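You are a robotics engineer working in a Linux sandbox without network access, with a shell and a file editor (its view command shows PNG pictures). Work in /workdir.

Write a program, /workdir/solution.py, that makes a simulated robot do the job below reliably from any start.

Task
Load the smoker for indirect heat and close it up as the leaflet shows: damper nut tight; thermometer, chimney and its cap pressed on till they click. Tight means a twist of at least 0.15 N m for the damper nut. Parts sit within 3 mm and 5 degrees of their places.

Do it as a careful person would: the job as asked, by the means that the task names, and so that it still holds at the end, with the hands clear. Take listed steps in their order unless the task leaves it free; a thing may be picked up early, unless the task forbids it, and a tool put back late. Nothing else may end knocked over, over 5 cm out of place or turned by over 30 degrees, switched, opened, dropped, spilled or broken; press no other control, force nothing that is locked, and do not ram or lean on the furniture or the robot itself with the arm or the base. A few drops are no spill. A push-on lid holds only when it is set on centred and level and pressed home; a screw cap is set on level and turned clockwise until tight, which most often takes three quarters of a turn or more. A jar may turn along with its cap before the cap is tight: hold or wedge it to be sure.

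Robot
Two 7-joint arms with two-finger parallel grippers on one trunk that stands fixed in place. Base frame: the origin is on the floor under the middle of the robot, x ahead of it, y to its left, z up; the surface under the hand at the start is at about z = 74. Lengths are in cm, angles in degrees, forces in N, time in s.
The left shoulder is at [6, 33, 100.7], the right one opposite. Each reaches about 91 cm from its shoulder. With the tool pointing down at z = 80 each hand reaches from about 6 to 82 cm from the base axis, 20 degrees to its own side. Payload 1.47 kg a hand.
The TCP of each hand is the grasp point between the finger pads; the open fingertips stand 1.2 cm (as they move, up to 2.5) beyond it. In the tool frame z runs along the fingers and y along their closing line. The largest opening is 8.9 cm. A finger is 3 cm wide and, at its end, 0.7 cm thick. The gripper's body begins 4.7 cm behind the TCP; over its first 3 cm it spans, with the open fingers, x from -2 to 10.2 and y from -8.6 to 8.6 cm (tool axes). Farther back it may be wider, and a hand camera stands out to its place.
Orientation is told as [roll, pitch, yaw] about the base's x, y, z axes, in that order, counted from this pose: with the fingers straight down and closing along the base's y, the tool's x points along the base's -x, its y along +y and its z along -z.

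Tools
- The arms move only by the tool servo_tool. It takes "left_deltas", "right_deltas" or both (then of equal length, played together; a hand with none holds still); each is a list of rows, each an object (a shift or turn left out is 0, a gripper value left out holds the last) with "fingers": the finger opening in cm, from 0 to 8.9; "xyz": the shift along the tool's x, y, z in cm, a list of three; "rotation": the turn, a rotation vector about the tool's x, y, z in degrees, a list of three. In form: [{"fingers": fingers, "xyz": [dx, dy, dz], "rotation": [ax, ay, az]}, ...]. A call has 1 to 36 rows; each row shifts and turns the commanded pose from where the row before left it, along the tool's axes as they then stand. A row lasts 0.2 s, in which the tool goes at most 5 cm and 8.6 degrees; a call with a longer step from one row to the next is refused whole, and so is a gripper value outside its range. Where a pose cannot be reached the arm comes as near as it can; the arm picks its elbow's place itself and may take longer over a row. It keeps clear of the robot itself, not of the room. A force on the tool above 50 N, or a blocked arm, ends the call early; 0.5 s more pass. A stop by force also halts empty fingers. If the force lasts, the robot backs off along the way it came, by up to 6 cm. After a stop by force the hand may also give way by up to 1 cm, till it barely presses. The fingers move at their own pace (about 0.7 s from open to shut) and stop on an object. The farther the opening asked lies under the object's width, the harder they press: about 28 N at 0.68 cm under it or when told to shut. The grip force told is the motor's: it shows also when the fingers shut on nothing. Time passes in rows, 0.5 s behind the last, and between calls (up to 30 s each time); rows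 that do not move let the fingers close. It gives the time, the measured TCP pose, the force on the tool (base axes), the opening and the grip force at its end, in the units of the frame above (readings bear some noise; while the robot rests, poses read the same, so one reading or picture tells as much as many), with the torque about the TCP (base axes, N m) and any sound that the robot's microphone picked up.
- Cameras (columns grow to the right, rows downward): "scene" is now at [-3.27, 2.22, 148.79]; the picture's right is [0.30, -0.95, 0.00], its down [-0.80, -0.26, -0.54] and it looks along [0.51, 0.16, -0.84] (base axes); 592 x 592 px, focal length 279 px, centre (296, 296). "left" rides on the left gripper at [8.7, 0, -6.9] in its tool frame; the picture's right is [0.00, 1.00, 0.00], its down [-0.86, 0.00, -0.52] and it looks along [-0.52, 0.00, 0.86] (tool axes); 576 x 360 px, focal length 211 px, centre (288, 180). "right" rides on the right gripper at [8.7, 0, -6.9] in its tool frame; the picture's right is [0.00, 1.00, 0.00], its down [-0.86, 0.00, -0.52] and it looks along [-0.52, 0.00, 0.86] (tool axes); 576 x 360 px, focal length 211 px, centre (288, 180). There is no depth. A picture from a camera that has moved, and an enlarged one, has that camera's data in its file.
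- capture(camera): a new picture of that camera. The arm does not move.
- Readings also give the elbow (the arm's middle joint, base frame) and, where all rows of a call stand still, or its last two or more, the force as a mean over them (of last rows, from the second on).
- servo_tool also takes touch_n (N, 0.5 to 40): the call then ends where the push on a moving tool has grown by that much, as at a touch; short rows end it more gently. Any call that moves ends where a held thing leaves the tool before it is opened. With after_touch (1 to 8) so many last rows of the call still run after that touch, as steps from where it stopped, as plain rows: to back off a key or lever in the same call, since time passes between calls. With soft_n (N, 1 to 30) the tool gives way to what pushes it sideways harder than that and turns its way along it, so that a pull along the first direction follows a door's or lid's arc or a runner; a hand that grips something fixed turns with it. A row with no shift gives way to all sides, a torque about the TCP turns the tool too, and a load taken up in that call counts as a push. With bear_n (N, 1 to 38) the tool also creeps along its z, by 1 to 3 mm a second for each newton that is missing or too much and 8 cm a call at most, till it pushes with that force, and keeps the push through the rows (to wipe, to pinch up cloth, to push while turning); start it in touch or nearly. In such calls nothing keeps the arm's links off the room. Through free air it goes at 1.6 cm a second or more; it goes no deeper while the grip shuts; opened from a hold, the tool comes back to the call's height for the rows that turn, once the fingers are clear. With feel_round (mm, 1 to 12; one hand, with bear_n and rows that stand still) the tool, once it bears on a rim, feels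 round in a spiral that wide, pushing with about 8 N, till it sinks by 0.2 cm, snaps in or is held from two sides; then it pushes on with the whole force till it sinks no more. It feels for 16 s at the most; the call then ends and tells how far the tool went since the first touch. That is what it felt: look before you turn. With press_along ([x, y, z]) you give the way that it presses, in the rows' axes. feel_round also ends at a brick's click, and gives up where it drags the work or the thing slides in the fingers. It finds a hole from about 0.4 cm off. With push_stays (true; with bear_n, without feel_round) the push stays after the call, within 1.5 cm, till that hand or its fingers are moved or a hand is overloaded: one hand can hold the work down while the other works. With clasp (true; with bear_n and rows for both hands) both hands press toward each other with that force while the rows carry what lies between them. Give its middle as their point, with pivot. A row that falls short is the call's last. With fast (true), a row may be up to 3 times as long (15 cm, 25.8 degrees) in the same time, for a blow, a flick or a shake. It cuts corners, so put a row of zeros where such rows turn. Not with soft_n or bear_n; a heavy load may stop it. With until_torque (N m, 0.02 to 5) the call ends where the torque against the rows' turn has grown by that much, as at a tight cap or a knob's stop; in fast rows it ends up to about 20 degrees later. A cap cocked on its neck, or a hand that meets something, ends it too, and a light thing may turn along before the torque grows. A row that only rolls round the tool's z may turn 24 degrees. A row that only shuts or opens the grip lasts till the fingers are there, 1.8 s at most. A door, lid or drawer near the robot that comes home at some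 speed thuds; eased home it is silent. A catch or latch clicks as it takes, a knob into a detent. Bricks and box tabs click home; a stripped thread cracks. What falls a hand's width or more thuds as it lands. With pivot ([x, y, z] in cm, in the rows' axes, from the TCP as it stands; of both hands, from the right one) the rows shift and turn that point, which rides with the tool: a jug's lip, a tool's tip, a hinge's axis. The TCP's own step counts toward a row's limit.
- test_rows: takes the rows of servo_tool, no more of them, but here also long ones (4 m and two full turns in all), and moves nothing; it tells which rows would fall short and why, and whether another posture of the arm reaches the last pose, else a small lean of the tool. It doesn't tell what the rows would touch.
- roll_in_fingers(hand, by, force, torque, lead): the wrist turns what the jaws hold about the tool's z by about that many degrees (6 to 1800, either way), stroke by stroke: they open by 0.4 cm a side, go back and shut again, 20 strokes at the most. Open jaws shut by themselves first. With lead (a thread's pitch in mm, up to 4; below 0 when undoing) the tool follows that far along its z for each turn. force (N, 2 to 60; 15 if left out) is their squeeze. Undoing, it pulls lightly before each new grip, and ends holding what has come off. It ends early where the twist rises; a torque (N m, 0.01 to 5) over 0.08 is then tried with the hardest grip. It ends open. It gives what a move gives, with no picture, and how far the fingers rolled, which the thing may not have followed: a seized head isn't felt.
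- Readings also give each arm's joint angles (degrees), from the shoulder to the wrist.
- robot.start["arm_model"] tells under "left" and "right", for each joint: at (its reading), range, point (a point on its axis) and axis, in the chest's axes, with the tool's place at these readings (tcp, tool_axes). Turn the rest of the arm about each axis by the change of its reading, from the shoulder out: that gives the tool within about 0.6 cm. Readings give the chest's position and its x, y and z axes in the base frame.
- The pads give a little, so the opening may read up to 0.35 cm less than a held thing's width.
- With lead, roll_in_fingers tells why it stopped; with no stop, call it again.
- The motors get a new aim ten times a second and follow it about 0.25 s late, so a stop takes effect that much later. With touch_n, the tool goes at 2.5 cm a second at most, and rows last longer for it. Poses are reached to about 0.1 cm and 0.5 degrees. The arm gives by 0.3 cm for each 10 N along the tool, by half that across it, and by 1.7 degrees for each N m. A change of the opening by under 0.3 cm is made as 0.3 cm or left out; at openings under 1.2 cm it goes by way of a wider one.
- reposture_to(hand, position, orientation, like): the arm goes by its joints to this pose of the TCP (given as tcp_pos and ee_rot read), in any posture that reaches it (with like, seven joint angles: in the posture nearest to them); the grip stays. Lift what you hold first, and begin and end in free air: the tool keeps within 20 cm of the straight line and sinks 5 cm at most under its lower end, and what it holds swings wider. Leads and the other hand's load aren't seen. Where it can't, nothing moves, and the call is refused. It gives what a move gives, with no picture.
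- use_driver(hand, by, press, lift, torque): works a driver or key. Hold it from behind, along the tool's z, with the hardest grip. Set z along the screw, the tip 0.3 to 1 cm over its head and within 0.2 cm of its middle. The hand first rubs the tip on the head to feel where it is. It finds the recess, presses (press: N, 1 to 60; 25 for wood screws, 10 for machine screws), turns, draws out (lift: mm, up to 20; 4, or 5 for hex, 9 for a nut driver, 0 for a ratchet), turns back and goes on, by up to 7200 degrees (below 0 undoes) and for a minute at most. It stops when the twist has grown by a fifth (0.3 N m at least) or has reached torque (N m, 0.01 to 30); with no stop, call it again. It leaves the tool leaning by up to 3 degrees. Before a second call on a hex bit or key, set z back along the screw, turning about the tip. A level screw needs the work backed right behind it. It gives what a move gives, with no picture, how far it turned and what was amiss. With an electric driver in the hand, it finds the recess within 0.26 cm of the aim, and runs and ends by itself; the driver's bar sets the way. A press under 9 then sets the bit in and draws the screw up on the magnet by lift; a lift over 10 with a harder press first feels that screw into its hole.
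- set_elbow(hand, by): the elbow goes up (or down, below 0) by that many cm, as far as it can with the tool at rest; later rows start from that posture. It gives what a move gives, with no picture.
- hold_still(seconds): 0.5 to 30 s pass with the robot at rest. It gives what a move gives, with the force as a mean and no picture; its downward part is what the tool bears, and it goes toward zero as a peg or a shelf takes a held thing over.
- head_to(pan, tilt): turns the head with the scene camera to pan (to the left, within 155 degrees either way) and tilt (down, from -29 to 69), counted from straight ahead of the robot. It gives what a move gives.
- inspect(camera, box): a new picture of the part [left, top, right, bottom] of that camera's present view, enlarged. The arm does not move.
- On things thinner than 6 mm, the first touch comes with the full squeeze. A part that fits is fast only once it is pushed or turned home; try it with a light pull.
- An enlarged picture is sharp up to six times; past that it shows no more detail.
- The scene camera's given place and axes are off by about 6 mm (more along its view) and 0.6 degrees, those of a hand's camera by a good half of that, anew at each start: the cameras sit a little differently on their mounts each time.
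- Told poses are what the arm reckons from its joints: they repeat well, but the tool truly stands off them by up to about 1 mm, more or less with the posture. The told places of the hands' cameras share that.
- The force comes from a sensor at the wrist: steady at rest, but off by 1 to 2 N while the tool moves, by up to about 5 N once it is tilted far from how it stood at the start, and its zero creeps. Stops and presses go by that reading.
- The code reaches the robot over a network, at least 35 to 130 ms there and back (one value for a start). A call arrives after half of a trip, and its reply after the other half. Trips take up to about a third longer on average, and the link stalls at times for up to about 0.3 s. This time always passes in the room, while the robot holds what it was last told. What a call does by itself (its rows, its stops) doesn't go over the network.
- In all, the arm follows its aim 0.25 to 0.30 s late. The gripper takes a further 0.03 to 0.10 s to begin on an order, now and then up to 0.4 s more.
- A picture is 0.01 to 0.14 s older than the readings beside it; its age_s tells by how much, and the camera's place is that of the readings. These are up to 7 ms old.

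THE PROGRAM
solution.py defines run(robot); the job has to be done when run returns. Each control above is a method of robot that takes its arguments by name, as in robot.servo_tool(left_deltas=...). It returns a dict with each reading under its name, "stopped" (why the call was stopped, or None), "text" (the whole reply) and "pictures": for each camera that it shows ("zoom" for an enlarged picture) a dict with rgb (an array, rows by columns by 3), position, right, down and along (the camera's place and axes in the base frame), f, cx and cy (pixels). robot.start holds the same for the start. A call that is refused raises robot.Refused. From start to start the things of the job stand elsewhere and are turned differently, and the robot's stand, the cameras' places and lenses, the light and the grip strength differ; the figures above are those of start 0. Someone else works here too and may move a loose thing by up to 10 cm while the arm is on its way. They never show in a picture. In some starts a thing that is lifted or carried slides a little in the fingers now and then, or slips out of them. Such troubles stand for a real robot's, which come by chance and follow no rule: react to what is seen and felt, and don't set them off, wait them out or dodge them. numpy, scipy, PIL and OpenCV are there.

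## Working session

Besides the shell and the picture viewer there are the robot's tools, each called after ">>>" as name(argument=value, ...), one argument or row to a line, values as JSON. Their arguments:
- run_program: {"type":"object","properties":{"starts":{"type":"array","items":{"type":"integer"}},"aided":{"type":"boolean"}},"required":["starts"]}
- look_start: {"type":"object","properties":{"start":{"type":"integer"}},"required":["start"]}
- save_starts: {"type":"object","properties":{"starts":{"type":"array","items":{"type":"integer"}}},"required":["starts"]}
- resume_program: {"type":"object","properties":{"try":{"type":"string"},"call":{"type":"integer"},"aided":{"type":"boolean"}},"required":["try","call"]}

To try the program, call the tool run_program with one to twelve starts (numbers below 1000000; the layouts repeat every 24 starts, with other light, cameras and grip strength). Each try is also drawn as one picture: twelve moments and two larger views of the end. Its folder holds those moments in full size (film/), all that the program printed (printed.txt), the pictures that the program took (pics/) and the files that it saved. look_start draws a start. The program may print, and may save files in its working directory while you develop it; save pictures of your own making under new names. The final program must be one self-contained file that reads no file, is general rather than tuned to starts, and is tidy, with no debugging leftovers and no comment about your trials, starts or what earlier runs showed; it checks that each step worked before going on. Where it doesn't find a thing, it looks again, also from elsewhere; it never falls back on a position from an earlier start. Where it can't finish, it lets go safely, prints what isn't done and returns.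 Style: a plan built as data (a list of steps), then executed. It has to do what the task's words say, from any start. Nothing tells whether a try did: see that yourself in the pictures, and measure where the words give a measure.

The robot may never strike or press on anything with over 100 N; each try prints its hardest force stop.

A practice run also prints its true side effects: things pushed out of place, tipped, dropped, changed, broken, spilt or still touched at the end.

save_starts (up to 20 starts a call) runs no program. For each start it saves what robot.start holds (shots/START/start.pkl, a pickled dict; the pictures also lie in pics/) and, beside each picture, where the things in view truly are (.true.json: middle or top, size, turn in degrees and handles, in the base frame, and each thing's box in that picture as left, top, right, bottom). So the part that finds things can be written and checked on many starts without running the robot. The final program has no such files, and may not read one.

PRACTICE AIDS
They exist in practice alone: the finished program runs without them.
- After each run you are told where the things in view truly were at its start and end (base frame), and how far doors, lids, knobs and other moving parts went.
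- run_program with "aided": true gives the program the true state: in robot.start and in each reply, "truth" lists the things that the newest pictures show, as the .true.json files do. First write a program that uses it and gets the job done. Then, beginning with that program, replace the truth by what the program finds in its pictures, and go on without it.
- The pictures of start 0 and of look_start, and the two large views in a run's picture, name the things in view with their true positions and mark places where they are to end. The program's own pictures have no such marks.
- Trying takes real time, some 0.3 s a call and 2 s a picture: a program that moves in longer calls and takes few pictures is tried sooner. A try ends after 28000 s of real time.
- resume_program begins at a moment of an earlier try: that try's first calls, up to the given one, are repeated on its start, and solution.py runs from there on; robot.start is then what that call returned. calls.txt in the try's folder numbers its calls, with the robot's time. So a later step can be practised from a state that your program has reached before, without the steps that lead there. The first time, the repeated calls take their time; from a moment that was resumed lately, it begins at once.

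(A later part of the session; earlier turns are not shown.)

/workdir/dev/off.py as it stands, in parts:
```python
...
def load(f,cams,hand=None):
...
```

```bash
cd /workdir; cat src/40_arm.py src/50_planning.py
```

```text
# --------------------------------------------------------------------------------------------- arm

class Lost(Setback):
    """The part has left the fingers."""


def pace(start, poses, step, angle):
    """Poses along straight lines through the given ones, at most a step and an angle apart."""
    paced = []
    for a, b in zip([start, *poses], poses):
        distance, turned = gap(a, b)
        count = max(int(np.ceil(max(distance / step, turned / angle) - 1e-6)), 1)
        paced += [between(a, b, (k + 1) / count) for k in range(count)]
    return paced


def rows_through(start, poses):
    motions = [motion_of(inverse(a) @ b) for a, b in zip([start, *poses], poses)]
    return [{"xyz": motion[:3].tolist(), "rotation": motion[3:].tolist()} for motion in motions]


class Arm:
    """One arm with its gripper and camera. Both arms share the latest readings."""

    def __init__(self, robot, name, readings):
        self.robot, self.name, self.side, self.readings = robot, name, HANDS[name], readings
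        self.shoulder = np.add(readings["chest position"], (6, 33 * self.side, 0))
        self.camera = Camera(readings["pictures"][name]["position"] - (self.pose @ CAMERA_MOUNT)[:3, 3])
        self.load, self.load_pose = None, None      # the thing in the fingers and its pose in the tool frame

    def read(self, what):
        return self.readings[f"{self.name}_{what}"]

    @property
    def pose(self):
        pose = frame(*self.read("tcp_pos"))
        pose[:3, :3] = Rotation.from_euler("xyz", self.read("ee_rot"), degrees=True).as_matrix()
        return pose @ DOWN

    @property
    def opening(self):
        return max(self.read("grip_width"), 0.0)

    def call(self, control, **arguments):
        reply = getattr(self.robot, control)(**arguments)
        self.readings.update(reply)
        if self.load:
            self.load.pose = self.pose @ self.load_pose
        return reply

    def servo(self, rows, **options):
        """Plays the rows. Returns the reply of the call that was stopped, or else of the last."""
        for first in range(0, len(rows), 36):
            reply = self.call("servo_tool", **{f"{self.name}_deltas": rows[first:first + 36]}, **options)
            if reply["stopped"]:
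                break
        if self.load and not self.grips():
            raise Lost(f"the {self.load.kind.name} left the fingers")
        return reply

    def grips(self):
        return self.opening > 0.12 and self.read("gripper_force") > 1

    def move(self, *poses, step=3.5, opening=None):
        """Moves through free air."""
        rows = rows_through(self.pose, pace(self.pose, poses, step, 8)) + [{}]
        if opening is not None:
            rows[0]["fingers"] = float(opening)
        stopped = self.servo(rows)["stopped"]
        distance, angle = gap(self.pose, poses[-1])
        if stopped or distance > 1 or angle > 4:
            raise Setback(f"the {self.name} arm did not get there: {stopped or 'it fell short'}")

    def align(self, pose):
        """Moves a short way, as exactly as the arm can."""
        for _ in range(2):
            distance, angle = gap(self.pose, pose)
            if distance > 0.03 or angle > 0.25:
                self.move(pose, step=1.5)

    def feel_to(self, pose, force, step=0.4):
        """Moves toward a pose till something resists. Returns how far it then still is from it."""
        self.servo(rows_through(self.pose, pace(self.pose, [pose], step, 2)), touch_n=force)
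        return length(pose[:3, 3] - self.pose[:3, 3])

    def bear_down(self, force, feel=None, seconds=1.0):
        """Presses straight down, feeling round for the way in if feel (mm) is given."""
        options = {"feel_round": feel} if feel else {}
        return self.servo([{}] * round(seconds / 0.2), bear_n=force, press_along=(-self.pose[2, :3]).tolist(), **options)

    def set_fingers(self, opening):
        self.servo([{"fingers": float(np.clip(opening, 0, 8.9))}, {}])

    def can_follow(self, poses):
        kept = [poses[i] for i in np.unique(np.linspace(len(poses) - 1, 0, 34).round().astype(int))]
        reply = self.robot.test_rows(**{f"{self.name}_deltas": rows_through(self.pose, kept)})
        return f"{self.name} hand would fall short" not in reply

    def look(self, points=None):
        """A view from the hand, enlarged to the points if there are any."""
        box = np.array([0, 0, 576, 360])
        if points is not None:
            local = apply(inverse(self.pose @ CAMERA_MOUNT @ twist(self.camera.offset)), points)
            lens = self.robot.start["pictures"][self.name]
            pixels = np.clip(lens["f"] * local[:, :2] / np.maximum(local[:, 2:], 1) + box[2:] / 2, 0, box[2:])
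            size = box[2:] * np.clip(((np.ptp(pixels, axis=0) + 16) / box[2:]).max(), 0.2, 1)
            corner = np.clip((pixels.min(0) + pixels.max(0) - size) / 2, 0, box[2:] - size)
            box = np.r_[corner, corner + size].round().astype(int)
        if box[2] - box[0] > 520:
            picture = self.robot.capture(camera=self.name)["pictures"][self.name]
        else:
            picture = self.robot.inspect(camera=self.name, box=box.tolist())["pictures"]["zoom"]
        return View(picture, self.camera, self.opening)

    def heading(self, poses):
        """The tool's yaw, counted within the range that the last joint can turn through."""
        out = poses[..., :3, 3] - 24.7 * poses[..., :3, 2] - self.shoulder
        azimuth = np.degrees(np.arctan2(out[..., 1], out[..., 0]))
        turned = self.side * (yaw_of(poses @ DOWN) - azimuth) % 360
        return azimuth + self.side * turned, turned

    def strain(self, poses):
        """How hard the poses are for the arm: nothing when they are easy, 1 at the limit of what is safe."""
        along = poses[..., :3, 2]
        back = self.shoulder - (poses[..., :3, 3] - 24.7 * along)
        out = 7.6 * unit(back - np.sum(back * along, axis=-1, keepdims=True) * along) - back
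        reach = length(out)
        dip = np.arccos(np.clip((35.1 ** 2 + reach ** 2 - 29.8 ** 2) / (70.2 * reach), -1, 1)) + np.radians(12.7)
        dip -= np.arcsin(out[..., 2] / reach)
        bend = np.degrees(np.arctan2(-along[..., 2], np.sum(along[..., :2] * unit(out[..., :2]), axis=-1)) - dip)
        return np.max([np.zeros_like(reach), (reach - 56) / 6.5, (22 - reach) / 8, (15 - bend) / 40,
                       (np.abs(self.heading(poses)[1] - 180) - 115) / 33], axis=0)
# ---------------------------------------------------------------------------------------- planning

class Relief:
    """The height of everything that stands about, over a square of the table, and the bench's overhang."""

    def __init__(self, things, bench, middle, half, cell):
        self.bench, self.cell, self.low = bench, cell, np.asarray(middle[:2]) - half
        self.heights = np.full((int(2 * half / cell),) * 2, TABLE, np.float32)
        self.widened = {}
        for thing in [*things, Thing(SURROUNDINGS, bench.pose), Thing(PILLARS, frame())]:
            if thing is not bench:
                shape = thing.kind.hollow or thing.kind.shape
                for solid, planes in zip(shape.solids, shape.planes):
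                    self.add(apply(thing.pose, solid), planes @ inverse(thing.pose))

    def add(self, solid, planes):
        cells = (solid[:, :2] - self.low) / self.cell
        first = np.maximum(cells.min(0).round().astype(int), 0)
        last = np.minimum(cells.max(0).round().astype(int) + 1, len(self.heights))
        if np.all(last > first):
            inside = np.zeros(last - first, np.uint8)
            cv2.fillConvexPoly(inside, cv2.convexHull(((cells - first)[:, ::-1] * 16).round().astype(np.int32)), 1, shift=4)
            index = np.argwhere(inside) + first
            roof = planes[planes[:, 2] > 0.15]
            tops = (-((self.low + self.cell * index) @ roof[:, :2].T + roof[:, 3]) / roof[:, 2]).min(1)
            self.heights[tuple(index.T)] = np.maximum(self.heights[tuple(index.T)], np.minimum(tops, solid[:, 2].max()))

    def lift(self, poses, points, margin):
        """How far each pose would have to rise for the points to clear everything, with a margin sideways."""
        size = 2 * round(margin / self.cell) + 1
        if size not in self.widened:
            self.widened[size] = cv2.dilate(self.heights, cv2.getStructuringElement(cv2.MORPH_ELLIPSE, (size, size)))
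        lifts = [np.zeros(0)]
        for first in range(0, len(poses), 200):
            x, y, z = spread_out(poses[first:first + 200], points)
            i, j = (np.clip((c - np.float32(low)) / self.cell + 0.5, 0, len(self.heights) - 1).astype(np.int32)
                    for c, low in zip((x, y), self.low))
            lifts.append((self.widened[size][i, j] - z).max(1))
        return np.concatenate(lifts)

    def hand_lift(self, poses, opening, margin):
        fingers, hand = finger_points(round(opening, 1))
        return np.maximum(self.lift(poses, fingers, margin) + 0.1, self.lift(poses, hand, margin + 0.4) + 0.5)

    def cramped(self, poses, points, margin):
        """Which poses bring the points within the margin of the shelf or the leaflet."""
        x, y, z = spread_out(inverse(self.bench.pose) @ poses, points)
        return np.any((x > 21.9 - margin + 0.31 * np.maximum(z - 19, 0)) & (np.abs(y) < 22.4 + margin)
                      & (z > 15.5 - margin), axis=1)


def sweep_poses(arm, start, end):
    """Poses from start to end; the tool turns the way that the last joint allows."""
    yaws = [arm.heading(pose)[0] for pose in (start, end)]
    leans = [motion_of(pose @ DOWN @ frame(yaw=-yaw)) for pose, yaw in zip((start, end), yaws)]
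    change = leans[1] - leans[0]
    count = int(max(length(change[:3]) / 2.5, np.hypot(length(change[3:]), yaws[1] - yaws[0]) / 7.5)) + 1
    return [twist(leans[0] + share * change) @ frame(yaw=yaws[0] + share * (yaws[1] - yaws[0])) @ DOWN
            for share in np.linspace(0, 1, count + 1)]


def route(arm, relief, start, end, opening, load=None):
    """Poses that lead from start to end, no higher than it takes to clear everything; None if there are none.

    load holds the points of what the hand carries, in the tool frame.
    """
    points = np.vstack([*finger_points(round(opening, 1)), *([] if load is None else [load])])[::2]
    front = relief.bench.pose[0, 3]
    for limit, margin in ((999, 2), (front + 8, 2), (front, 2), (front - 12, 2), (999, 1), (front, 1), (front - 12, 1)):
        stops = [start, *(frame(min(limit - pose[0, 3], 0)) @ pose for pose in (start, end)), end]
        poses = np.array([pose for a, b in zip(stops, stops[1:]) if max(gap(a, b)) > 1e-3
                          for pose in sweep_poses(arm, a, b)] or [end])
        needed = poses[:, 2, 3] + relief.lift(poses, points, margin) + 0.75 * margin
        needed[[0, -1]] = np.maximum(needed[[0, -1]], poses[[0, -1], 2, 3])
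        needed = maximum_filter1d(needed, 3)
        poses[:, 2, 3] = np.maximum(poses[:, 2, 3], np.minimum(np.maximum.accumulate(needed),
                                                              np.maximum.accumulate(needed[::-1])[::-1]))
        allowed = max(1.15, *arm.strain(np.array([start, end])) + 0.05)
        if arm.strain(poses).max() < allowed and not relief.cramped(poses, points, 0.75 * margin).any():
            return [*poses, end]
    return None


class Grip(NamedTuple):
    hold: Hold
    pose: np.ndarray              # of the tool, in the part's frame
    cost: float


@lru_cache
def grips_of(kind):
    grips = []
    for hold in kind.holds:
        for (i, point), (j, depth), pitch, roll, spin in product(enumerate(hold.points), enumerate(hold.depths),
                                                                 hold.pitches, hold.rolls, hold.spins):
            pose = (frame(*point, spin) @ DOWN @ turn(x=hold.slant) @ turn(y=pitch) @ turn(x=roll)
                    @ frame(z=depth - fingertip(hold.width)))
            grips.append(Grip(hold, pose, hold.cost + 0.3 * i + 0.4 * j + min(abs(pitch), 60) / 40 + abs(roll) / 12))
    return grips


class Transfer(NamedTuple):
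    cost: float
    arm: Arm
    hold: Hold
    grip: np.ndarray              # the tool in the part's frame
    opening: float                # of the fingers on their way down to the part
    goal: np.ndarray              # the part's pose at the end, as the grip suits it
    drop: float


def release_opening(width):
    return max(width + 0.55, 1.4)


def ease(arms, relief, poses, max_tilt):
    """For each arm, what the poses cost it; infinity where they are out of the question."""
    tilt = tilt_of(poses @ DOWN)
    strain = np.array([arm.strain(poses) for arm in arms])
    fine = np.flatnonzero((tilt <= max_tilt) & (strain.min(0) < 1))
    strain = np.maximum(strain, [arm.strain(raised(poses, 4)) - 0.1 for arm in arms])
    cost = np.full(len(poses), np.inf)
    for margin, price in ((1, 1.5), (2.5, 0)):
        fine = fine[~(relief.cramped(poses[fine], HAND_POINTS, margin) | relief.cramped(raised(poses[fine], 4), HAND_POINTS, margin))]
        cost[fine] = price
    return np.where(strain < 1, cost + (tilt / 40) ** 2 + 2 * strain ** 2, np.inf)


def pick_costs(arms, around, without, poses, width):
    """What it costs each arm to grip at the poses, and how wide to open for it."""
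    costs = ease(arms, around, poses, 70)
    price, opening = np.full(len(poses), np.inf), np.zeros(len(poses))
    left = np.flatnonzero(np.isfinite(costs.min(0)))
    left = left[without.hand_lift(poses[left], width, 0.1) <= 0]
    for room, margin, extra in ((0.9, 0.5, 0), (0.6, 0.3, 0.5), (0.35, 0.1, 1.5)):
        wide = min(max(width + 2 * room, 1.3), 8.8)
        clear = around.hand_lift(poses[left], wide, margin) <= 0
        price[left[clear]], opening[left[clear]] = extra, wide
        left = left[~clear]
    return costs + price, opening


def place_costs(arms, relief, poses, width, max_tilt, may_drop):
    """What it costs each arm to let go at the poses, and from how much higher it has to do that."""
    costs = ease(arms, relief, poses, max_tilt)
    price, drop = np.full(len(poses), np.inf), np.zeros(len(poses))
    left = np.flatnonzero(np.isfinite(costs.min(0)))
    for margin, extra in ((0.1, 2), (0.3, 0.5), (0.5, 0)):
        lift = np.max([relief.hand_lift(poses[left], wide, margin) for wide in (width, release_opening(width))], axis=0)
        left, lift = left[lift <= may_drop], np.maximum(lift[lift <= may_drop], 0)
        better = extra + 2.5 * lift < price[left]
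        price[left[better]], drop[left[better]] = (extra + 2.5 * lift)[better], lift[better]
    return costs + price, drop


def transfers(arms, part, goal, things, bench, max_tilt):
    """The ways to take a part from where it lies to a goal pose, best first."""
    kind, others = part.kind, [thing for thing in things if thing is not part]
    around, without = (Relief(group, bench, part.middle, 32, 0.1) for group in (things, others))
    there = Relief(others, bench, goal[:3, 3], 32, 0.1)
    found = []
    for hold in kind.holds:
        grips = [grip for grip in grips_of(kind) if grip.hold is hold]
        local = kind.symmetries[None] @ np.array([grip.pose for grip in grips])[:, None]
        shape, flat = (len(arms), *local.shape[:2]), local.reshape(-1, 4, 4)
        pick, opening = pick_costs(arms, around, without, part.pose @ flat, hold.width)
        useful = np.repeat(np.isfinite(pick.reshape(shape)).any(axis=(0, 2)), shape[2])
        place, drop = np.full_like(pick, np.inf), np.zeros(len(flat))
        place[:, useful], drop[useful] = place_costs(arms, there, goal @ flat[useful], hold.width, max_tilt, kind.may_drop)
        for (a, arm), (g, grip) in product(enumerate(arms), enumerate(grips)):
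            own = slice(g * shape[2], (g + 1) * shape[2])
            if np.isfinite(pick[a, own].min() + place[a, own].min()):
                turns = [arm.heading(pose @ flat[own])[0] for pose in (part.pose, goal)]
                pairs = pick[a, own, None] + place[a, own] + np.abs(turns[0][:, None] - turns[1]) / 300
                i, j = np.unravel_index(pairs.argmin(), pairs.shape)
                found.append(Transfer(grip.cost + pairs[i, j], arm, hold, local[g, i], opening[own][i],
                                      goal @ local[g, j] @ inverse(local[g, i]), drop[own][j]))
    return sorted(found, key=lambda transfer: transfer.cost)


def looking_at(point, distance, heading, elevation):
    """The tool pose whose camera looks at a point, from a heading and down by an elevation."""
    tool = frame(yaw=heading) @ turn(y=elevation - 58.8) @ DOWN
    camera = tool @ CAMERA_MOUNT
    return frame(*(point - distance * camera[:3, 2] - camera[:3, 3])) @ tool
```

```bash
cd /workdir; cat src/60_job.py; cat dev/hook.py dev/e1.py
```

```text
# --------------------------------------------------------------------------------------------- job

class Step(NamedTuple):
    part: Kind
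    onto: Kind
    place: tuple                  # of the part's origin, in the frame of what it goes onto
    seat: Callable                # how it is brought home
    max_tilt: float = 35          # of the tool while it does that
    detour: tuple = None          # an offset from the place by way of which it comes down
    peek: float = 0               # how far aside a big part waits while the camera looks past it


SEEN = 0.3                        # the least support of a thing that is where it is taken to be
IN_HAND, IN_PLACE = (0.4, 0.15, 0.4, 4, 8, 4), (0.4, 0.4, 0.001, 0.01, 0.01, 4)
SEARCH_ORDER = [[FIREBOX, LID], [BASKET, PAN, GRATE, BOARD, MEAT, STICK], [BAFFLE],
                [BRIQUETTE, CUP, DAMPER, NUT, THERMOMETER, PIPE, CAP]]


class Job:
    def __init__(self, robot, plan):
        readings = dict(robot.start)
        self.arms = [Arm(robot, name, readings) for name in HANDS]
        self.wanted = [FIREBOX, BOARD] + [step.part for step in plan]
        self.bench, self.things = None, []
        self.placed = {}          # the thing that each finished step has put in its place

    # Getting about.

    @property
    def standing(self):
        return [thing for thing in self.things if all(thing is not arm.load for arm in self.arms)]

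    def relief(self):
        return Relief(self.standing, self.bench, (55, 10), 90, 0.5)

    def load_points(self, arm):
        return apply(arm.load_pose, arm.load.kind.shape.surface) if arm.load else None

    def go(self, arm, pose, opening=None):
        """Takes an arm to a pose, round and over everything known, once the other arm is out of the way."""
        for other in self.arms:
            if other is not arm and pose is not PARKED[arm.name]:
                self.park(other)
        poses = route(arm, self.relief(), arm.pose, pose, max(arm.opening, opening or 0), self.load_points(arm))
        if poses is None or not arm.can_follow(poses):
            raise Setback(f"no way for the {arm.name} arm")
        arm.move(*poses, opening=opening)

    def park(self, arm):
        if gap(arm.pose, PARKED[arm.name])[0] > 3:
            self.go(arm, PARKED[arm.name])

    def hover_over(self, arm, pose, height):
        """The highest pose, up to a height over the given one, that suits the arm."""
        poses = np.array([raised(pose, h) for h in np.arange(height, 3.9, -1)] + [raised(pose, 4)])
        fine = (arm.strain(poses) < 1.05) & ~self.relief().cramped(poses, HAND_POINTS, 1.6)
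        return poses[np.argmax(fine) if fine.any() else -1]

    # Looking.

    def survey(self, aside=0.0):
        """Looks down on the whole bench and finds whatever is not known yet."""
        views = []
        for arm, spots in zip(self.arms, ((22, 50), (-28, -2))):
            views += self.overhead(arm, [(41 + aside, y + aside, 95 * arm.side) for y in spots])
        if not self.bench:
            for arm in self.arms:
                arm.camera.learn_from_fingers([view for view in views if view.camera is arm.camera])
            self.bench = Thing(BENCH, Sweep(views, (35, -20), (80, 45)).candidates(BENCH, frame(z=TABLE), 1, [0])[0][1])
            self.things.append(self.bench)
            fit([self.bench], views)
        x, y = self.bench.pose[:2, 3]
        for arm, spots in zip(self.arms[::-1], ((-14, -38), (36, 10))):
            views += self.overhead(arm, [(x + 13 - aside, y + spot + aside, 180) for spot in spots])
        self.take_stock(views, (x - 36, y - 60), (x + 34, y + 60))
        fit([t for t in self.standing if t.kind in (FIREBOX, LID, BASKET, PAN, STICK) and not t.base],
            views, self.things, calibrate=True)

    def overhead(self, arm, spots):
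        views = []
        for x, y, heading in spots:
            pose = looking_at(np.array([x, y, TABLE]), 39, heading, 90)
            if self.bench:
                self.go(arm, pose, 8.9)
            else:
                arm.move(*sweep_poses(arm, arm.pose, pose), opening=8.9)
            views += [arm.look(), arm.look(block(-20, 20, -20, 20, 0, 0) * 0.9 + (x, y, TABLE))]
        return views

    def take_stock(self, views, low, high, floors=()):
        """Forgets loose things that the views no longer show, and searches them for the missing ones."""
        for thing in self.standing:
            if thing is not self.bench and not thing.base:
                near = best_views(views, thing.middle, 4)
                if sum(span.sum() for _, _, span in visible_edges(thing, near, self.things).values()) > 8 * thing.kind.shape.radius:
                    if not self.refit(thing, near):
                        self.things.remove(thing)
        for kinds, least in product(SEARCH_ORDER, (0.55, 0.43, 0.33)):
            missing = [kind for kind in self.missing() if kind in kinds]
            if missing:
                boards = [(t, TABLE + 0.8) for t in self.things if t.kind is BOARD and BRIQUETTE in kinds]
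                self.things += search(missing, views, self.things, low, high, [(self.bench, TABLE), *boards, *floors], least)

    def missing(self):
        kinds = list(self.wanted)
        for thing in self.things:
            if thing.kind in kinds:
                kinds.remove(thing.kind)
        return kinds

    def refit(self, thing, views, spread=ON_TABLE, reach=0.7):
        """Fits a thing anew, and with it all that rests on it. Tells whether it was there."""
        trial = Thing(thing.kind, thing.pose)
        fit([trial], views, [other for other in self.things if other is not thing], spread, reach)
        thing.support = trial.support
        if trial.support > SEEN:
            self.relocate(thing, trial.pose)
        return trial.support > SEEN

    def relocate(self, thing, pose):
        for other in self.things:
            if other.base is thing:
                self.relocate(other, pose @ inverse(thing.pose) @ other.pose)
        thing.pose = pose

    def look_round(self, point, radius, count, arms=None):
        """Views of what lies within a radius of a point, from as many different sides as asked."""
        relief, views = self.relief(), []
        poses = np.array([looking_at(point, max(22, 1.8 * radius) + farther, heading, elevation) for farther, heading, elevation
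                          in product((0, 8), range(0, 360, 20), (90, 75, 60, 48))])
        eyes, targets = (poses @ CAMERA_MOUNT)[:, :3, 3], point + block(-1.5, 1.5, -1.5, 1.5, 0.5, 0.5)
        screens = [thing for thing in self.standing if length(thing.middle - point) > 2]
        costs = np.array([4 * hidden_by(screens, targets, eye).mean() for eye in eyes])
        costs[(relief.hand_lift(poses, 8.9, 2) > -2) | relief.cramped(poses, HAND_POINTS, 3)] = np.inf
        costs += length(eyes - point) / 20 + (tilt_of(poses @ DOWN) / 60) ** 2
        for _ in range(count + 3):
            choices = []
            for arm in arms or self.arms:
                strain = arm.strain(poses)
                effort = (length(poses[:, :3, 3] - arm.pose[:3, 3]) / 60
                          + np.abs(arm.heading(poses)[0] - arm.heading(arm.pose)[0]) / 200)
                total = np.where(strain < 0.9, costs + strain + effort, np.inf)
                choices.append((total.min(), total.argmin(), arm))
            cost, index, arm = min(choices, key=lambda choice: choice[0])
            if len(views) == count or not np.isfinite(cost):
                break
            costs += 3 * np.clip(1 - angle_between(eyes - point, eyes[index] - point) / 40, 0, 1)
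            try:
                self.go(arm, poses[index], None if arm.load else 8.9)
            except Lost:
                raise
            except Setback:
                continue
            views.append(arm.look(point + radius * np.vstack([np.eye(3), -np.eye(3)])))
        return views

    def heights_at(self, point):
        """The level surfaces under a point, as (the thing each belongs to, height)."""
        return [(self.bench, TABLE)] + [(thing, thing.pose[2, 3] + FLOORS[thing.kind]) for thing in self.standing
                                        if thing.kind in FLOORS and lies_over(point, thing)]

    def examine(self, thing):
        """Finds out from close by just how a small thing lies. Tells whether it was there."""
        views = self.look_round(thing.middle, thing.kind.shape.radius + 3, 3)
        others = [other for other in self.things if other is not thing]
        pose_freely(thing, views, others, [height for _, height in self.heights_at(thing.middle)])
        return thing.support > SEEN

    def find_again(self, thing, near):
        """Searches round a point for a thing that is no longer where it was, and forgets it if that fails."""
        self.things.remove(thing)
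        floors = [(other, other.pose[2, 3] + FLOORS[other.kind]) for other in self.standing
                  if other.kind in FLOORS and other.kind is not BOARD and length((other.middle - near)[:2]) < 25]
        radius = 13 + thing.kind.shape.radius
        views = self.look_round(np.array([*near[:2], TABLE + 3]), radius, 3)
        self.take_stock(views, near[:2] - radius - 8, near[:2] + radius + 8, floors)

    def fetch(self, kind):
        """A loose thing of the kind, looked for afresh if none is known."""
        for aside in (None, 4, -4):
            if aside:
                self.survey(aside)
            loose = [thing for thing in self.things if thing.kind is kind and thing not in self.placed.values()]
            if loose:
                return max(loose, key=lambda thing: thing.middle[2] - length(thing.middle[:2] - (30, 10)) / 100)
        raise Setback(f"no {kind.name} to be seen")

    # Handling.

    def choose(self, part, goals, max_tilt):
        """The best transfer to any of the goals that the arm says it can follow, or None."""
        options = sorted((transfer for goal in goals
                          for transfer in transfers(self.arms, part, goal, self.things, self.bench, max_tilt)),
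                         key=lambda transfer: transfer.cost + 0.3 * (gap(transfer.arm.pose, PARKED[transfer.arm.name])[0] < 3))
        relief = self.relief()
        for transfer in options[:12]:
            arm = transfer.arm
            for other in self.arms:
                if other is not arm:
                    self.park(other)
            pick, place = part.pose @ transfer.grip, transfer.goal @ transfer.grip
            above_pick, above_place = self.hover_over(arm, pick, 7), self.hover_over(arm, place, 7)
            there = route(arm, relief, arm.pose, above_pick, transfer.opening)
            onward = route(arm, relief, above_pick, above_place, transfer.hold.width,
                           apply(inverse(transfer.grip), part.kind.shape.surface))
            if there and onward and arm.can_follow([*there, pick]) and arm.can_follow([*there, *onward, place]):
                return transfer
        return None

    def pick(self, part, transfer):
        arm, hold = transfer.arm, transfer.hold
        planned = part.pose
        self.go(arm, self.hover_over(arm, planned @ transfer.grip, 7), transfer.opening)
        for height in (2.5, None):
            if not self.refit(part, [arm.look(apply(part.pose, part.kind.shape.hull * 1.3))], reach=0.6):
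                self.find_again(part, part.middle)
                raise Setback(f"the {part.kind.name} is not where it was")
            if part.kind.fold == 0:
                part.pose = nearest_turn(part.kind, part.pose, planned)
            target = raised(part.pose @ transfer.grip, height or 0)
            arm.align(frame(z=arm.pose[2, 3] - target[2, 3]) @ target)
            if arm.feel_to(target, 4) > 0.3:
                arm.move(raised(arm.pose, 5), step=2)
                raise Setback(f"the fingers met something on their way to the {part.kind.name}")
        arm.align(target)
        arm.set_fingers(hold.width - hold.squeeze)
        if not arm.grips() or abs(arm.opening - hold.width) > 0.4:
            arm.set_fingers(transfer.opening)
            arm.move(raised(arm.pose, 6), step=2)
            raise Setback(f"the fingers did not close on the {part.kind.name} as they should")
        arm.load, arm.load_pose, part.base = part, inverse(arm.pose) @ part.pose, None
        arm.load_pose[1, 3] = inverse(transfer.grip)[1, 3]
        arm.move(raised(arm.pose, 1), step=0.5)
        arm.move(raised(arm.pose, 3), step=1.5)
        self.check_load(arm, arm.look(apply(part.pose, part.kind.shape.hull * 1.3)))

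    def check_load(self, arm, view):
        """Finds how the part now sits in the fingers."""
        part, before = arm.load, view.tool @ arm.load_pose
        for spread, reach in ((IN_HAND, 0.6), (ANY_WAY, 1.5)):
            part.pose = before
            fit([part], [view], self.things, spread, reach, view.tool[:3, :3])
            if part.support > SEEN:
                arm.load_pose = inverse(view.tool) @ part.pose
                return
        part.pose = before

    def place(self, step, base, transfer):
        arm, part = transfer.arm, transfer.arm.load
        seat = inverse(base.pose) @ transfer.goal

        def target(height=0.0, detour=(0, 0, 0)):
            goal = base.pose @ frame(*detour) @ seat
            if part.kind.fold == 0:
                goal = nearest_turn(part.kind, goal, base.pose @ seat @ transfer.grip @ arm.load_pose)
            return raised(goal @ inverse(arm.load_pose), transfer.drop + height)

        aside = (*step.detour[:2], 0) if step.detour else (0, 0, 0)
        clear = self.relief().lift(target(0, aside)[None], self.load_points(arm), 1)[0] + 1.5
        above = self.hover_over(arm, target(0, aside), max(clear, 5))
        self.go(arm, above @ frame(-step.peek))
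        self.sight(arm, base)
        height = above[2, 3] - target()[2, 3]
        arm.align(target(height, aside))
        if step.detour:
            arm.feel_to(target(0, step.detour), 4)
            height = step.detour[2]
            self.sight(arm, base)
            arm.align(target(height))
        step.seat(self, arm, base, target, transfer)

    def sight(self, arm, base):
        """Looks at the part in hand and at what it goes onto, in one view."""
        near = apply(arm.load.pose, arm.load.kind.shape.hull)
        view = arm.look(np.vstack([near, arm.load.middle + block(-6, 6, -6, 6, -5, -5)]) if arm.load.kind.small else None)
        self.check_load(arm, view)
        if base is not self.bench:
            chain = [base]
            while chain[0].base:
                chain.insert(0, chain[0].base)
            seen = [self.refit(thing, [view], IN_PLACE, 0.4) for thing in chain]
            if not any(seen):
                raise Setback(f"the {base.kind.name} is not where it was")

    def let_go(self, arm):
        part, arm.load = arm.load, None
        arm.set_fingers(release_opening(arm.opening))
        arm.move(raised(arm.pose, 2), step=0.7)
        arm.move(self.hover_over(arm, arm.pose, 6), step=2)
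        return part

    def offset(self, step, part):
        """How far and by what angle a part is off its place."""
        goal = nearest_turn(part.kind, part.base.pose @ frame(*step.place), part.pose)
        return length(apply(goal, part.kind.shape.middle) - part.middle), gap(goal, part.pose)[1]

    def verify(self, arm, step, part):
        view = arm.look(apply(part.pose, part.kind.shape.hull * 1.3) if part.kind.small else None)
        part.pose = nearest_turn(part.kind, part.base.pose @ frame(*step.place), part.pose)
        seen = self.refit(part, [view], IN_PLACE, 0.4)
        distance, angle = self.offset(step, part)
        print(f"{part.kind.name}: {10 * distance:.1f} mm and {angle:.1f} degrees off its place")
        return seen

    def stage(self, part, step):
        """Sets a part down where and how it can be gripped for its step."""
        relief = Relief([t for t in self.standing if t is not part], self.bench, (55, 10), 90, 0.5)
        spots = np.array([self.bench.pose @ frame(x, y) for x, y in product(range(-26, 14, 3), range(-42, 43, 3))])
        room = np.vstack([circle(r, 0.1, sides=24) for r in np.arange(1, part.kind.shape.radius + 6)])
        spots = spots[relief.lift(spots, room, 1) <= 0]
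        spots = sorted(spots, key=lambda spot: length(spot[:2, 3] - part.middle[:2]) + 1.5 * abs(spot[0, 3] - 48))
        for rest, spot in product(part.kind.rests, spots[:24:8]):
            turns = (0,) if part.kind.fold == 0 and not tilt_of(rest) else (0, 90, 180, 270)
            transfer = self.choose(part, [spot @ frame(yaw=yaw) @ rest for yaw in turns], 70)
            if transfer:
                self.pick(part, transfer)
                self.place(Step(part.kind, BENCH, (), set_down), self.bench, transfer)
                self.let_go(transfer.arm)
                return
        raise Setback(f"no way to grip the {part.kind.name}")

    def attempt(self, step):
        base = next(thing for thing in self.things if thing.kind is step.onto)
        part = self.fetch(step.part)
        if part.kind.small and part.kind is not BRIQUETTE and not self.examine(part):
            self.find_again(part, part.middle)
            raise Setback(f"the {part.kind.name} is not where it was")
        transfer = self.choose(part, [base.pose @ frame(*step.place)], step.max_tilt)
        if not transfer:
            self.stage(part, step)
            raise Setback(f"the {part.kind.name} has been set down for a better grip")
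        self.pick(part, transfer)
        self.place(step, base, transfer)
        self.let_go(transfer.arm).base = base
        self.placed[step] = part
        self.verify(transfer.arm, step, part)

    def carry_out(self, step):
        for _ in range(5):
            try:
                return self.attempt(step)
            except Setback as setback:
                print(f"{step.part.name}: {setback}")
                for arm in self.arms:
                    if arm.load:
                        lost = isinstance(setback, Lost)
                        part = self.let_go(arm)
                        if lost:
                            self.find_again(part, part.middle)


def nearest_turn(kind, pose, like):
    """Of the poses in which a part looks the same as in the given one, the nearest to another."""
    if kind.fold:
        turns = pose @ kind.symmetries
    else:
        turns = np.array([pose @ flip @ frame(yaw=yaw_of(inverse(pose @ flip) @ like)) for flip in kind.flips])
    return turns[np.argmax(np.einsum("nij,ij->n", turns[:, :3, :3], like[:3, :3]))]


def set_down(job, arm, base, target, transfer):
    """Lowers the part till it rests, feeling round for the way where it catches on an edge."""
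    if arm.feel_to(target(2), 4, 0.5) < 0.2 and base is not job.bench and not arm.load.kind.shape.radius > 12:
        job.sight(arm, base)
        arm.align(target(2))
    for _ in range(4):
        if arm.pose[2, 3] > target(0.7)[2, 3]:
            arm.feel_to(target(0.6), 3, 0.3)
        arm.feel_to(target(0 if transfer.drop else -0.3), 2.5, 0.08)
        if arm.pose[2, 3] < target(0.25)[2, 3]:
            return
        arm.bear_down(5, feel=4)
    raise Setback(f"the {arm.load.kind.name} does not go down")


def thread_on(job, arm, base, target, transfer):
    raise NotImplementedError


def press_on(job, arm, base, target, transfer):
    raise NotImplementedError


PARKED = {name: frame(26, 52 * side, 110, 100 * side) @ DOWN for name, side in HANDS.items()}
FLOORS = {BOARD: 0.8, FIREBOX: 3, LID: 6.2, GRATE: 0.47}

PLAN = [
    Step(BASKET, FIREBOX, (-7.2, 0, 3), set_down),
    *(Step(BRIQUETTE, BASKET, (x, y, 0.3), set_down) for y in (0, 5.05, -5.05) for x in (2.62, -2.62)),
    *(Step(STICK, BASKET, (x, 0, 3.1), set_down) for x in (2.62, -2.62)),
    Step(PAN, FIREBOX, (7.2, 0, 3), set_down),
    Step(BAFFLE, FIREBOX, (0, 0, 3), set_down),
    Step(CUP, FIREBOX, (16.3, 0, 4.36), set_down, detour=(0.7, 0, 3.1)),
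    Step(GRATE, FIREBOX, (0, 0, 9.8), set_down),
    Step(MEAT, FIREBOX, (7.2, 0, 10.27), set_down),
    Step(LID, FIREBOX, (0, 0, 11.5), set_down, peek=4),
    Step(DAMPER, LID, (-7.5, 0, 6.2), set_down),
    Step(NUT, LID, (-7.5, 0, 7.0), thread_on, max_tilt=1),
    Step(THERMOMETER, LID, (6.6, -4.2, 6.2), press_on),
    Step(PIPE, LID, (8.8, 4, 6.2), press_on, max_tilt=50),
    Step(CAP, LID, (8.8, 4, 6.2 + PIPE_LENGTH - 0.96), press_on),
]


def run(robot):
    job = Job(robot, PLAN)
    job.survey()
    for step in PLAN:
        job.carry_out(step)
# ---- dev hook (never in the final file)
import sys, pickle, time, traceback, os
np.set_printoptions(precision=2,suppress=True,linewidth=200)
NAMES={'smoker firebox':FIREBOX,'charcoal basket':BASKET,'charcoal briquette':BRIQUETTE,'hickory stick':STICK,'heat baffle':BAFFLE,'drip pan':PAN,'cooking grate':GRATE,'peppered brisket piece':MEAT,'smoker lid':LID,'vent damper':DAMPER,'grease cup':CUP,'damper nut':NUT,'lid thermometer':THERMOMETER,'chimney pipe':PIPE,'chimney cap':CAP,'fittings board':BOARD}
class Dev: n=0; v=0; job=None; truth=None; depth=0; t=0
class Spy:
    def __init__(s,r): s._r=r; s.start=r.start; s.Refused=r.Refused
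    def __getattr__(s,name):
        f=getattr(s._r,name)
        def g(**k):
            r=f(**k); Dev.n+=1; Dev.t=r.get('time_s',Dev.t)
            if r.get('truth'): Dev.truth=r['truth']
            if name=='test_rows':
                if 'short' in r['text']: print('   test:',r['text'][:260])
            elif name not in('capture','inspect'):
                h=k.get('hand') or ('left' if 'left_deltas' in k else 'right'); rows=k.get(h+'_deltas',[])
                opt={a:(np.round(b,2).tolist() if a=='press_along' else b) for a,b in k.items() if not a.endswith('deltas') and a not in('hand','press_along')}
                ex=[l for l in r['text'].split('\n') if not l.startswith(('left_','right_','chest','head','time_s','stopped','stops so','truth'))]
                st=(r['stopped'] or '').replace('the force on the tool changed by as much as was asked; the commanded pose now lies on the row\'s line, as far along as the tool got','TOUCH').replace('stopped in ','')
                print(f"   c{Dev.n} {Dev.t:.0f}s {h[0]} {name if name!='servo_tool' else len(rows)} {opt or ''} p{r[h+'_tcp_pos']} r{r[h+'_ee_rot']} F{r[h+'_contact_force']} T{r[h+'_ft_torque']} w{r[h+'_grip_width']} g{r[h+'_gripper_force']} J{np.round(r[h+'_joint angles']).astype(int).tolist()} e{r[h+'_elbow'][2]:.0f} {st} {ex or ''}".replace(', ',','))
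            return r
        return g
_View=View.__init__
def vinit(s,picture,camera,opening):
    _View(s,picture,camera,opening); Dev.v+=1; s.id=Dev.v
    j=Dev.job; hand=[a.name for a in j.arms if a.camera is camera][0]
    pickle.dump(dict(picture={k:(cv2.imencode('.png',v)[1] if k=='rgb' else v) for k,v in picture.items()},hand=hand,shift=camera.shift,offset=camera.offset,opening=opening,things=[(t.kind.name,t.pose) for t in j.things],truth=Dev.truth,call=Dev.n),open(f'v{Dev.v:03d}.pkl','wb'))
View.__init__=vinit
def truth_of(t):
    c=[x for x in Dev.truth or [] if NAMES.get(x['name']) is t.kind]
    if not c: return ''
    x=min(c,key=lambda x:length(np.array(x['centre'])-t.middle)); m=t.middle-([0,0,1.25] if t.kind is FIREBOX else 0)
    return f" | truth d{m-np.array(x['centre'])} yaw {x['yaw']} tilt {x['tilt']}"
_fit=fit
def fit(things,views,*a,**k):
    if Dev.depth or len(things)!=1 or not views: return _fit(things,views,*a,**k)
    t=things[0]; m0=t.middle; p0=t.pose; _fit(things,views,*a,**k)
    print(f"  fit v{','.join(str(v.id) for v in views)} {t.kind.name} sup {t.support:.2f} at{t.middle} yaw {yaw_of(t.pose):.1f} tilt {tilt_of(t.pose):.1f} d{t.middle-m0} r{motion_of(t.pose@inverse(p0))[3:].round(1)}{truth_of(t)}")
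    with open('fits.pkl','ab') as f: pickle.dump(([v.id for v in views],t.kind.name,p0,t.pose,t.support),f)
def quiet(name,after):
    f=globals()[name]
    def g(*a,**k):
        Dev.depth+=1; t0=time.process_time()
        try: r=f(*a,**k)
        finally: Dev.depth-=1
        after(r,a,time.process_time()-t0); return r
    globals()[name]=g
def tell(t): return f"{t.kind.name} {t.middle} yaw {yaw_of(t.pose):.0f} tilt {tilt_of(t.pose):.0f} sup {t.support:.2f}"
quiet('search',lambda r,a,dt:print(f'  search {len(a[0])} least {a[-1]} {dt:.1f}s:','; '.join(tell(t) for t in r)))
def pf(r,a,dt):
    print(f'  freely v{[v.id for v in a[1]]} {dt:.1f}s',tell(a[0]),truth_of(a[0]))
    with open('fits.pkl','ab') as f: pickle.dump(([v.id for v in a[1]],a[0].kind.name,a[0].pose,a[0].pose,a[0].support),f)
quiet('pose_freely',pf)
_choose=Job.choose
def choose(s,part,goals,mt):
    t0=time.process_time(); r=_choose(s,part,goals,mt)
    print(f'  choose {time.process_time()-t0:.1f}s',tell(part),r and f"{r.arm.name} cost {r.cost:.2f} open {r.opening:.1f} drop {r.drop:.2f} tilts {tilt_of(part.pose@r.grip@DOWN):.0f}/{tilt_of(r.goal@r.grip@DOWN):.0f} tip{apply(r.grip,[0,0,fingertip(r.hold.width)])}"); return r
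Job.choose=choose
_init=Job.__init__
def init(s,*a): _init(s,*a); Dev.job=s
Job.__init__=init
def state(job):
    return dict(things=[(t.kind.name,t.pose,t.support,job.things.index(t.base) if t.base in job.things else None) for t in job.things],cams=[(a.camera.shift,a.camera.offset,a.camera.certainty) for a in job.arms],placed={PLAN.index(s):job.things.index(t) for s,t in job.placed.items() if t in job.things},call=Dev.n,v=Dev.v,start=job.arms[0].robot.start['pictures']['left']['f'],chest=job.arms[0].readings['chest position'])
_carry=Job.carry_out
def carry(s,step):
    i=PLAN.index(step); print(f'== step {i} {step.part.name} call {Dev.n} t {Dev.t} real {time.time()-Dev.t0:.0f}'); pickle.dump(state(s),open(f'state{i}.pkl','wb'))
    return _carry(s,step)
Job.carry_out=carry
def restore(robot,path):
    st=pickle.load(open(path,'rb')); K={k.name:k for k in list(NAMES.values())+[BENCH]}
    s0=pickle.load(open(os.path.dirname(path)+'/start0.pkl','rb')); pickle.dump(s0,open('start0.pkl','wb'))
    now=robot._r.hold_still(seconds=.5); robot.start={**s0,**{k:v for k,v in now.items() if k!='pictures'}}
    job=Job(robot,PLAN); job.things=[Thing(K[n],p,s) for n,p,s,b in st['things']]
    for t,x in zip(job.things,st['things']): t.base=None if x[3] is None else job.things[x[3]]
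    job.bench=job.things[0]; job.placed={PLAN[i]:job.things[j] for i,j in st['placed'].items()}
    for a,c in zip(job.arms,st['cams']): a.camera.shift,a.camera.offset,a.camera.certainty=c
    Dev.n=st['call']+1; return job
_run=run
def run(robot):
    sys.stdout=open('log.txt','w',buffering=1); Dev.t0=time.time(); robot=Spy(robot)
    if 'arm_model' in robot.start: pickle.dump({k:({h:{a:b for a,b in p.items() if a!='rgb'} for h,p in v.items()} if k=='pictures' else v) for k,v in robot.start.items()},open('start0.pkl','wb'))
    try: globals().get('experiment',_run)(robot)
    except Exception: traceback.print_exc(file=sys.stdout)
    print('END calls',Dev.n,'t',Dev.t,'real',round(time.time()-Dev.t0))
def experiment(robot):
    job=Job(robot,PLAN); job.survey()
    for s in PLAN[:16]: job.carry_out(s)
    pickle.dump(state(job),open('state16.pkl','wb'))
```

```bash
cd /workdir; grep -n 'test:\|== step' runs/016_start24/log.txt | cut -c1-330 | awk '{k=substr($0,index($0,":")+1,60); if(k!=p) print; p=k}' | head -40; python -c "
import pickle
s=pickle.load(open('runs/016_start24/start0.pkl','rb'))
for j in s['arm_model']['left']['joints'] if isinstance(s['arm_model']['left'],dict) and 'joints' in s['arm_model']['left'] else [s['arm_model']['left']]: print(j)
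"
```

```text
19:== step 0 charcoal basket call 32 t 39.0 real 66
53:== step 1 briquette call 65 t 112.5 real 112
90:== step 2 briquette call 100 t 163.1 real 149
126:== step 3 briquette call 133 t 203.1 real 183
216:== step 4 briquette call 228 t 315.3 real 264
295:== step 5 briquette call 311 t 402.0 real 331
376:== step 6 briquette call 396 t 493.0 real 392
456:== step 7 hickory stick call 480 t 582.7 real 445
497:== step 8 hickory stick call 509 t 619.0 real 472
513:== step 9 drip pan call 509 t 619.0 real 475
524:== step 10 heat baffle call 509 t 619.0 real 475
632:== step 11 grease cup call 619 t 831.2 real 678
670:== step 12 cooking grate call 664 t 897.9 real 736
737:== step 13 brisket call 725 t 988.1 real 806
771:== step 14 lid call 758 t 1029.4 real 838
806:== step 15 vent damper call 794 t 1100.3 real 909
{'at': [62.39, -31.5, -24.4, 122.13, -12.49, 87.12, -138.12], 'range': [[-175.0, 175.0], [-116.0, 118.0], [-175.0, 175.0], [-3.0, 181.0], [-175.0, 175.0], [-95.0, 178.0], [-175.0, 175.0]], 'point': [[6.0, 33.0, 0.0], [6.0, 33.0, 0.0], [-1.1, 46.57, 24.98], [2.71, 43.96, 27.48], [29.58, 22.12, 33.31], [29.58, 22.12, 33.31], [35.24, 17.04, 23.61]], 'axis': [[0.0, 0.0, -1.0], [0.8861, 0.4635, 0.0], [0.2422, -0.4631, -0.8526], [0.6437, 0.7342, -0.2159], [-0.7435, 0.6668, 0.0505], [0.6676, 0.7445, 0.0001], [0.0001, -0.0003, 1.0]], 'slides': [False, False, False, False, False, False, False], 'tcp': [35.24, 17.05, 8.63], 'tool_axes': [[-1.0, 0.0001, 0.0001], [0.0001, 1.0, 0.0003], [-0.0001, 0.0003, -1.0]]}
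```

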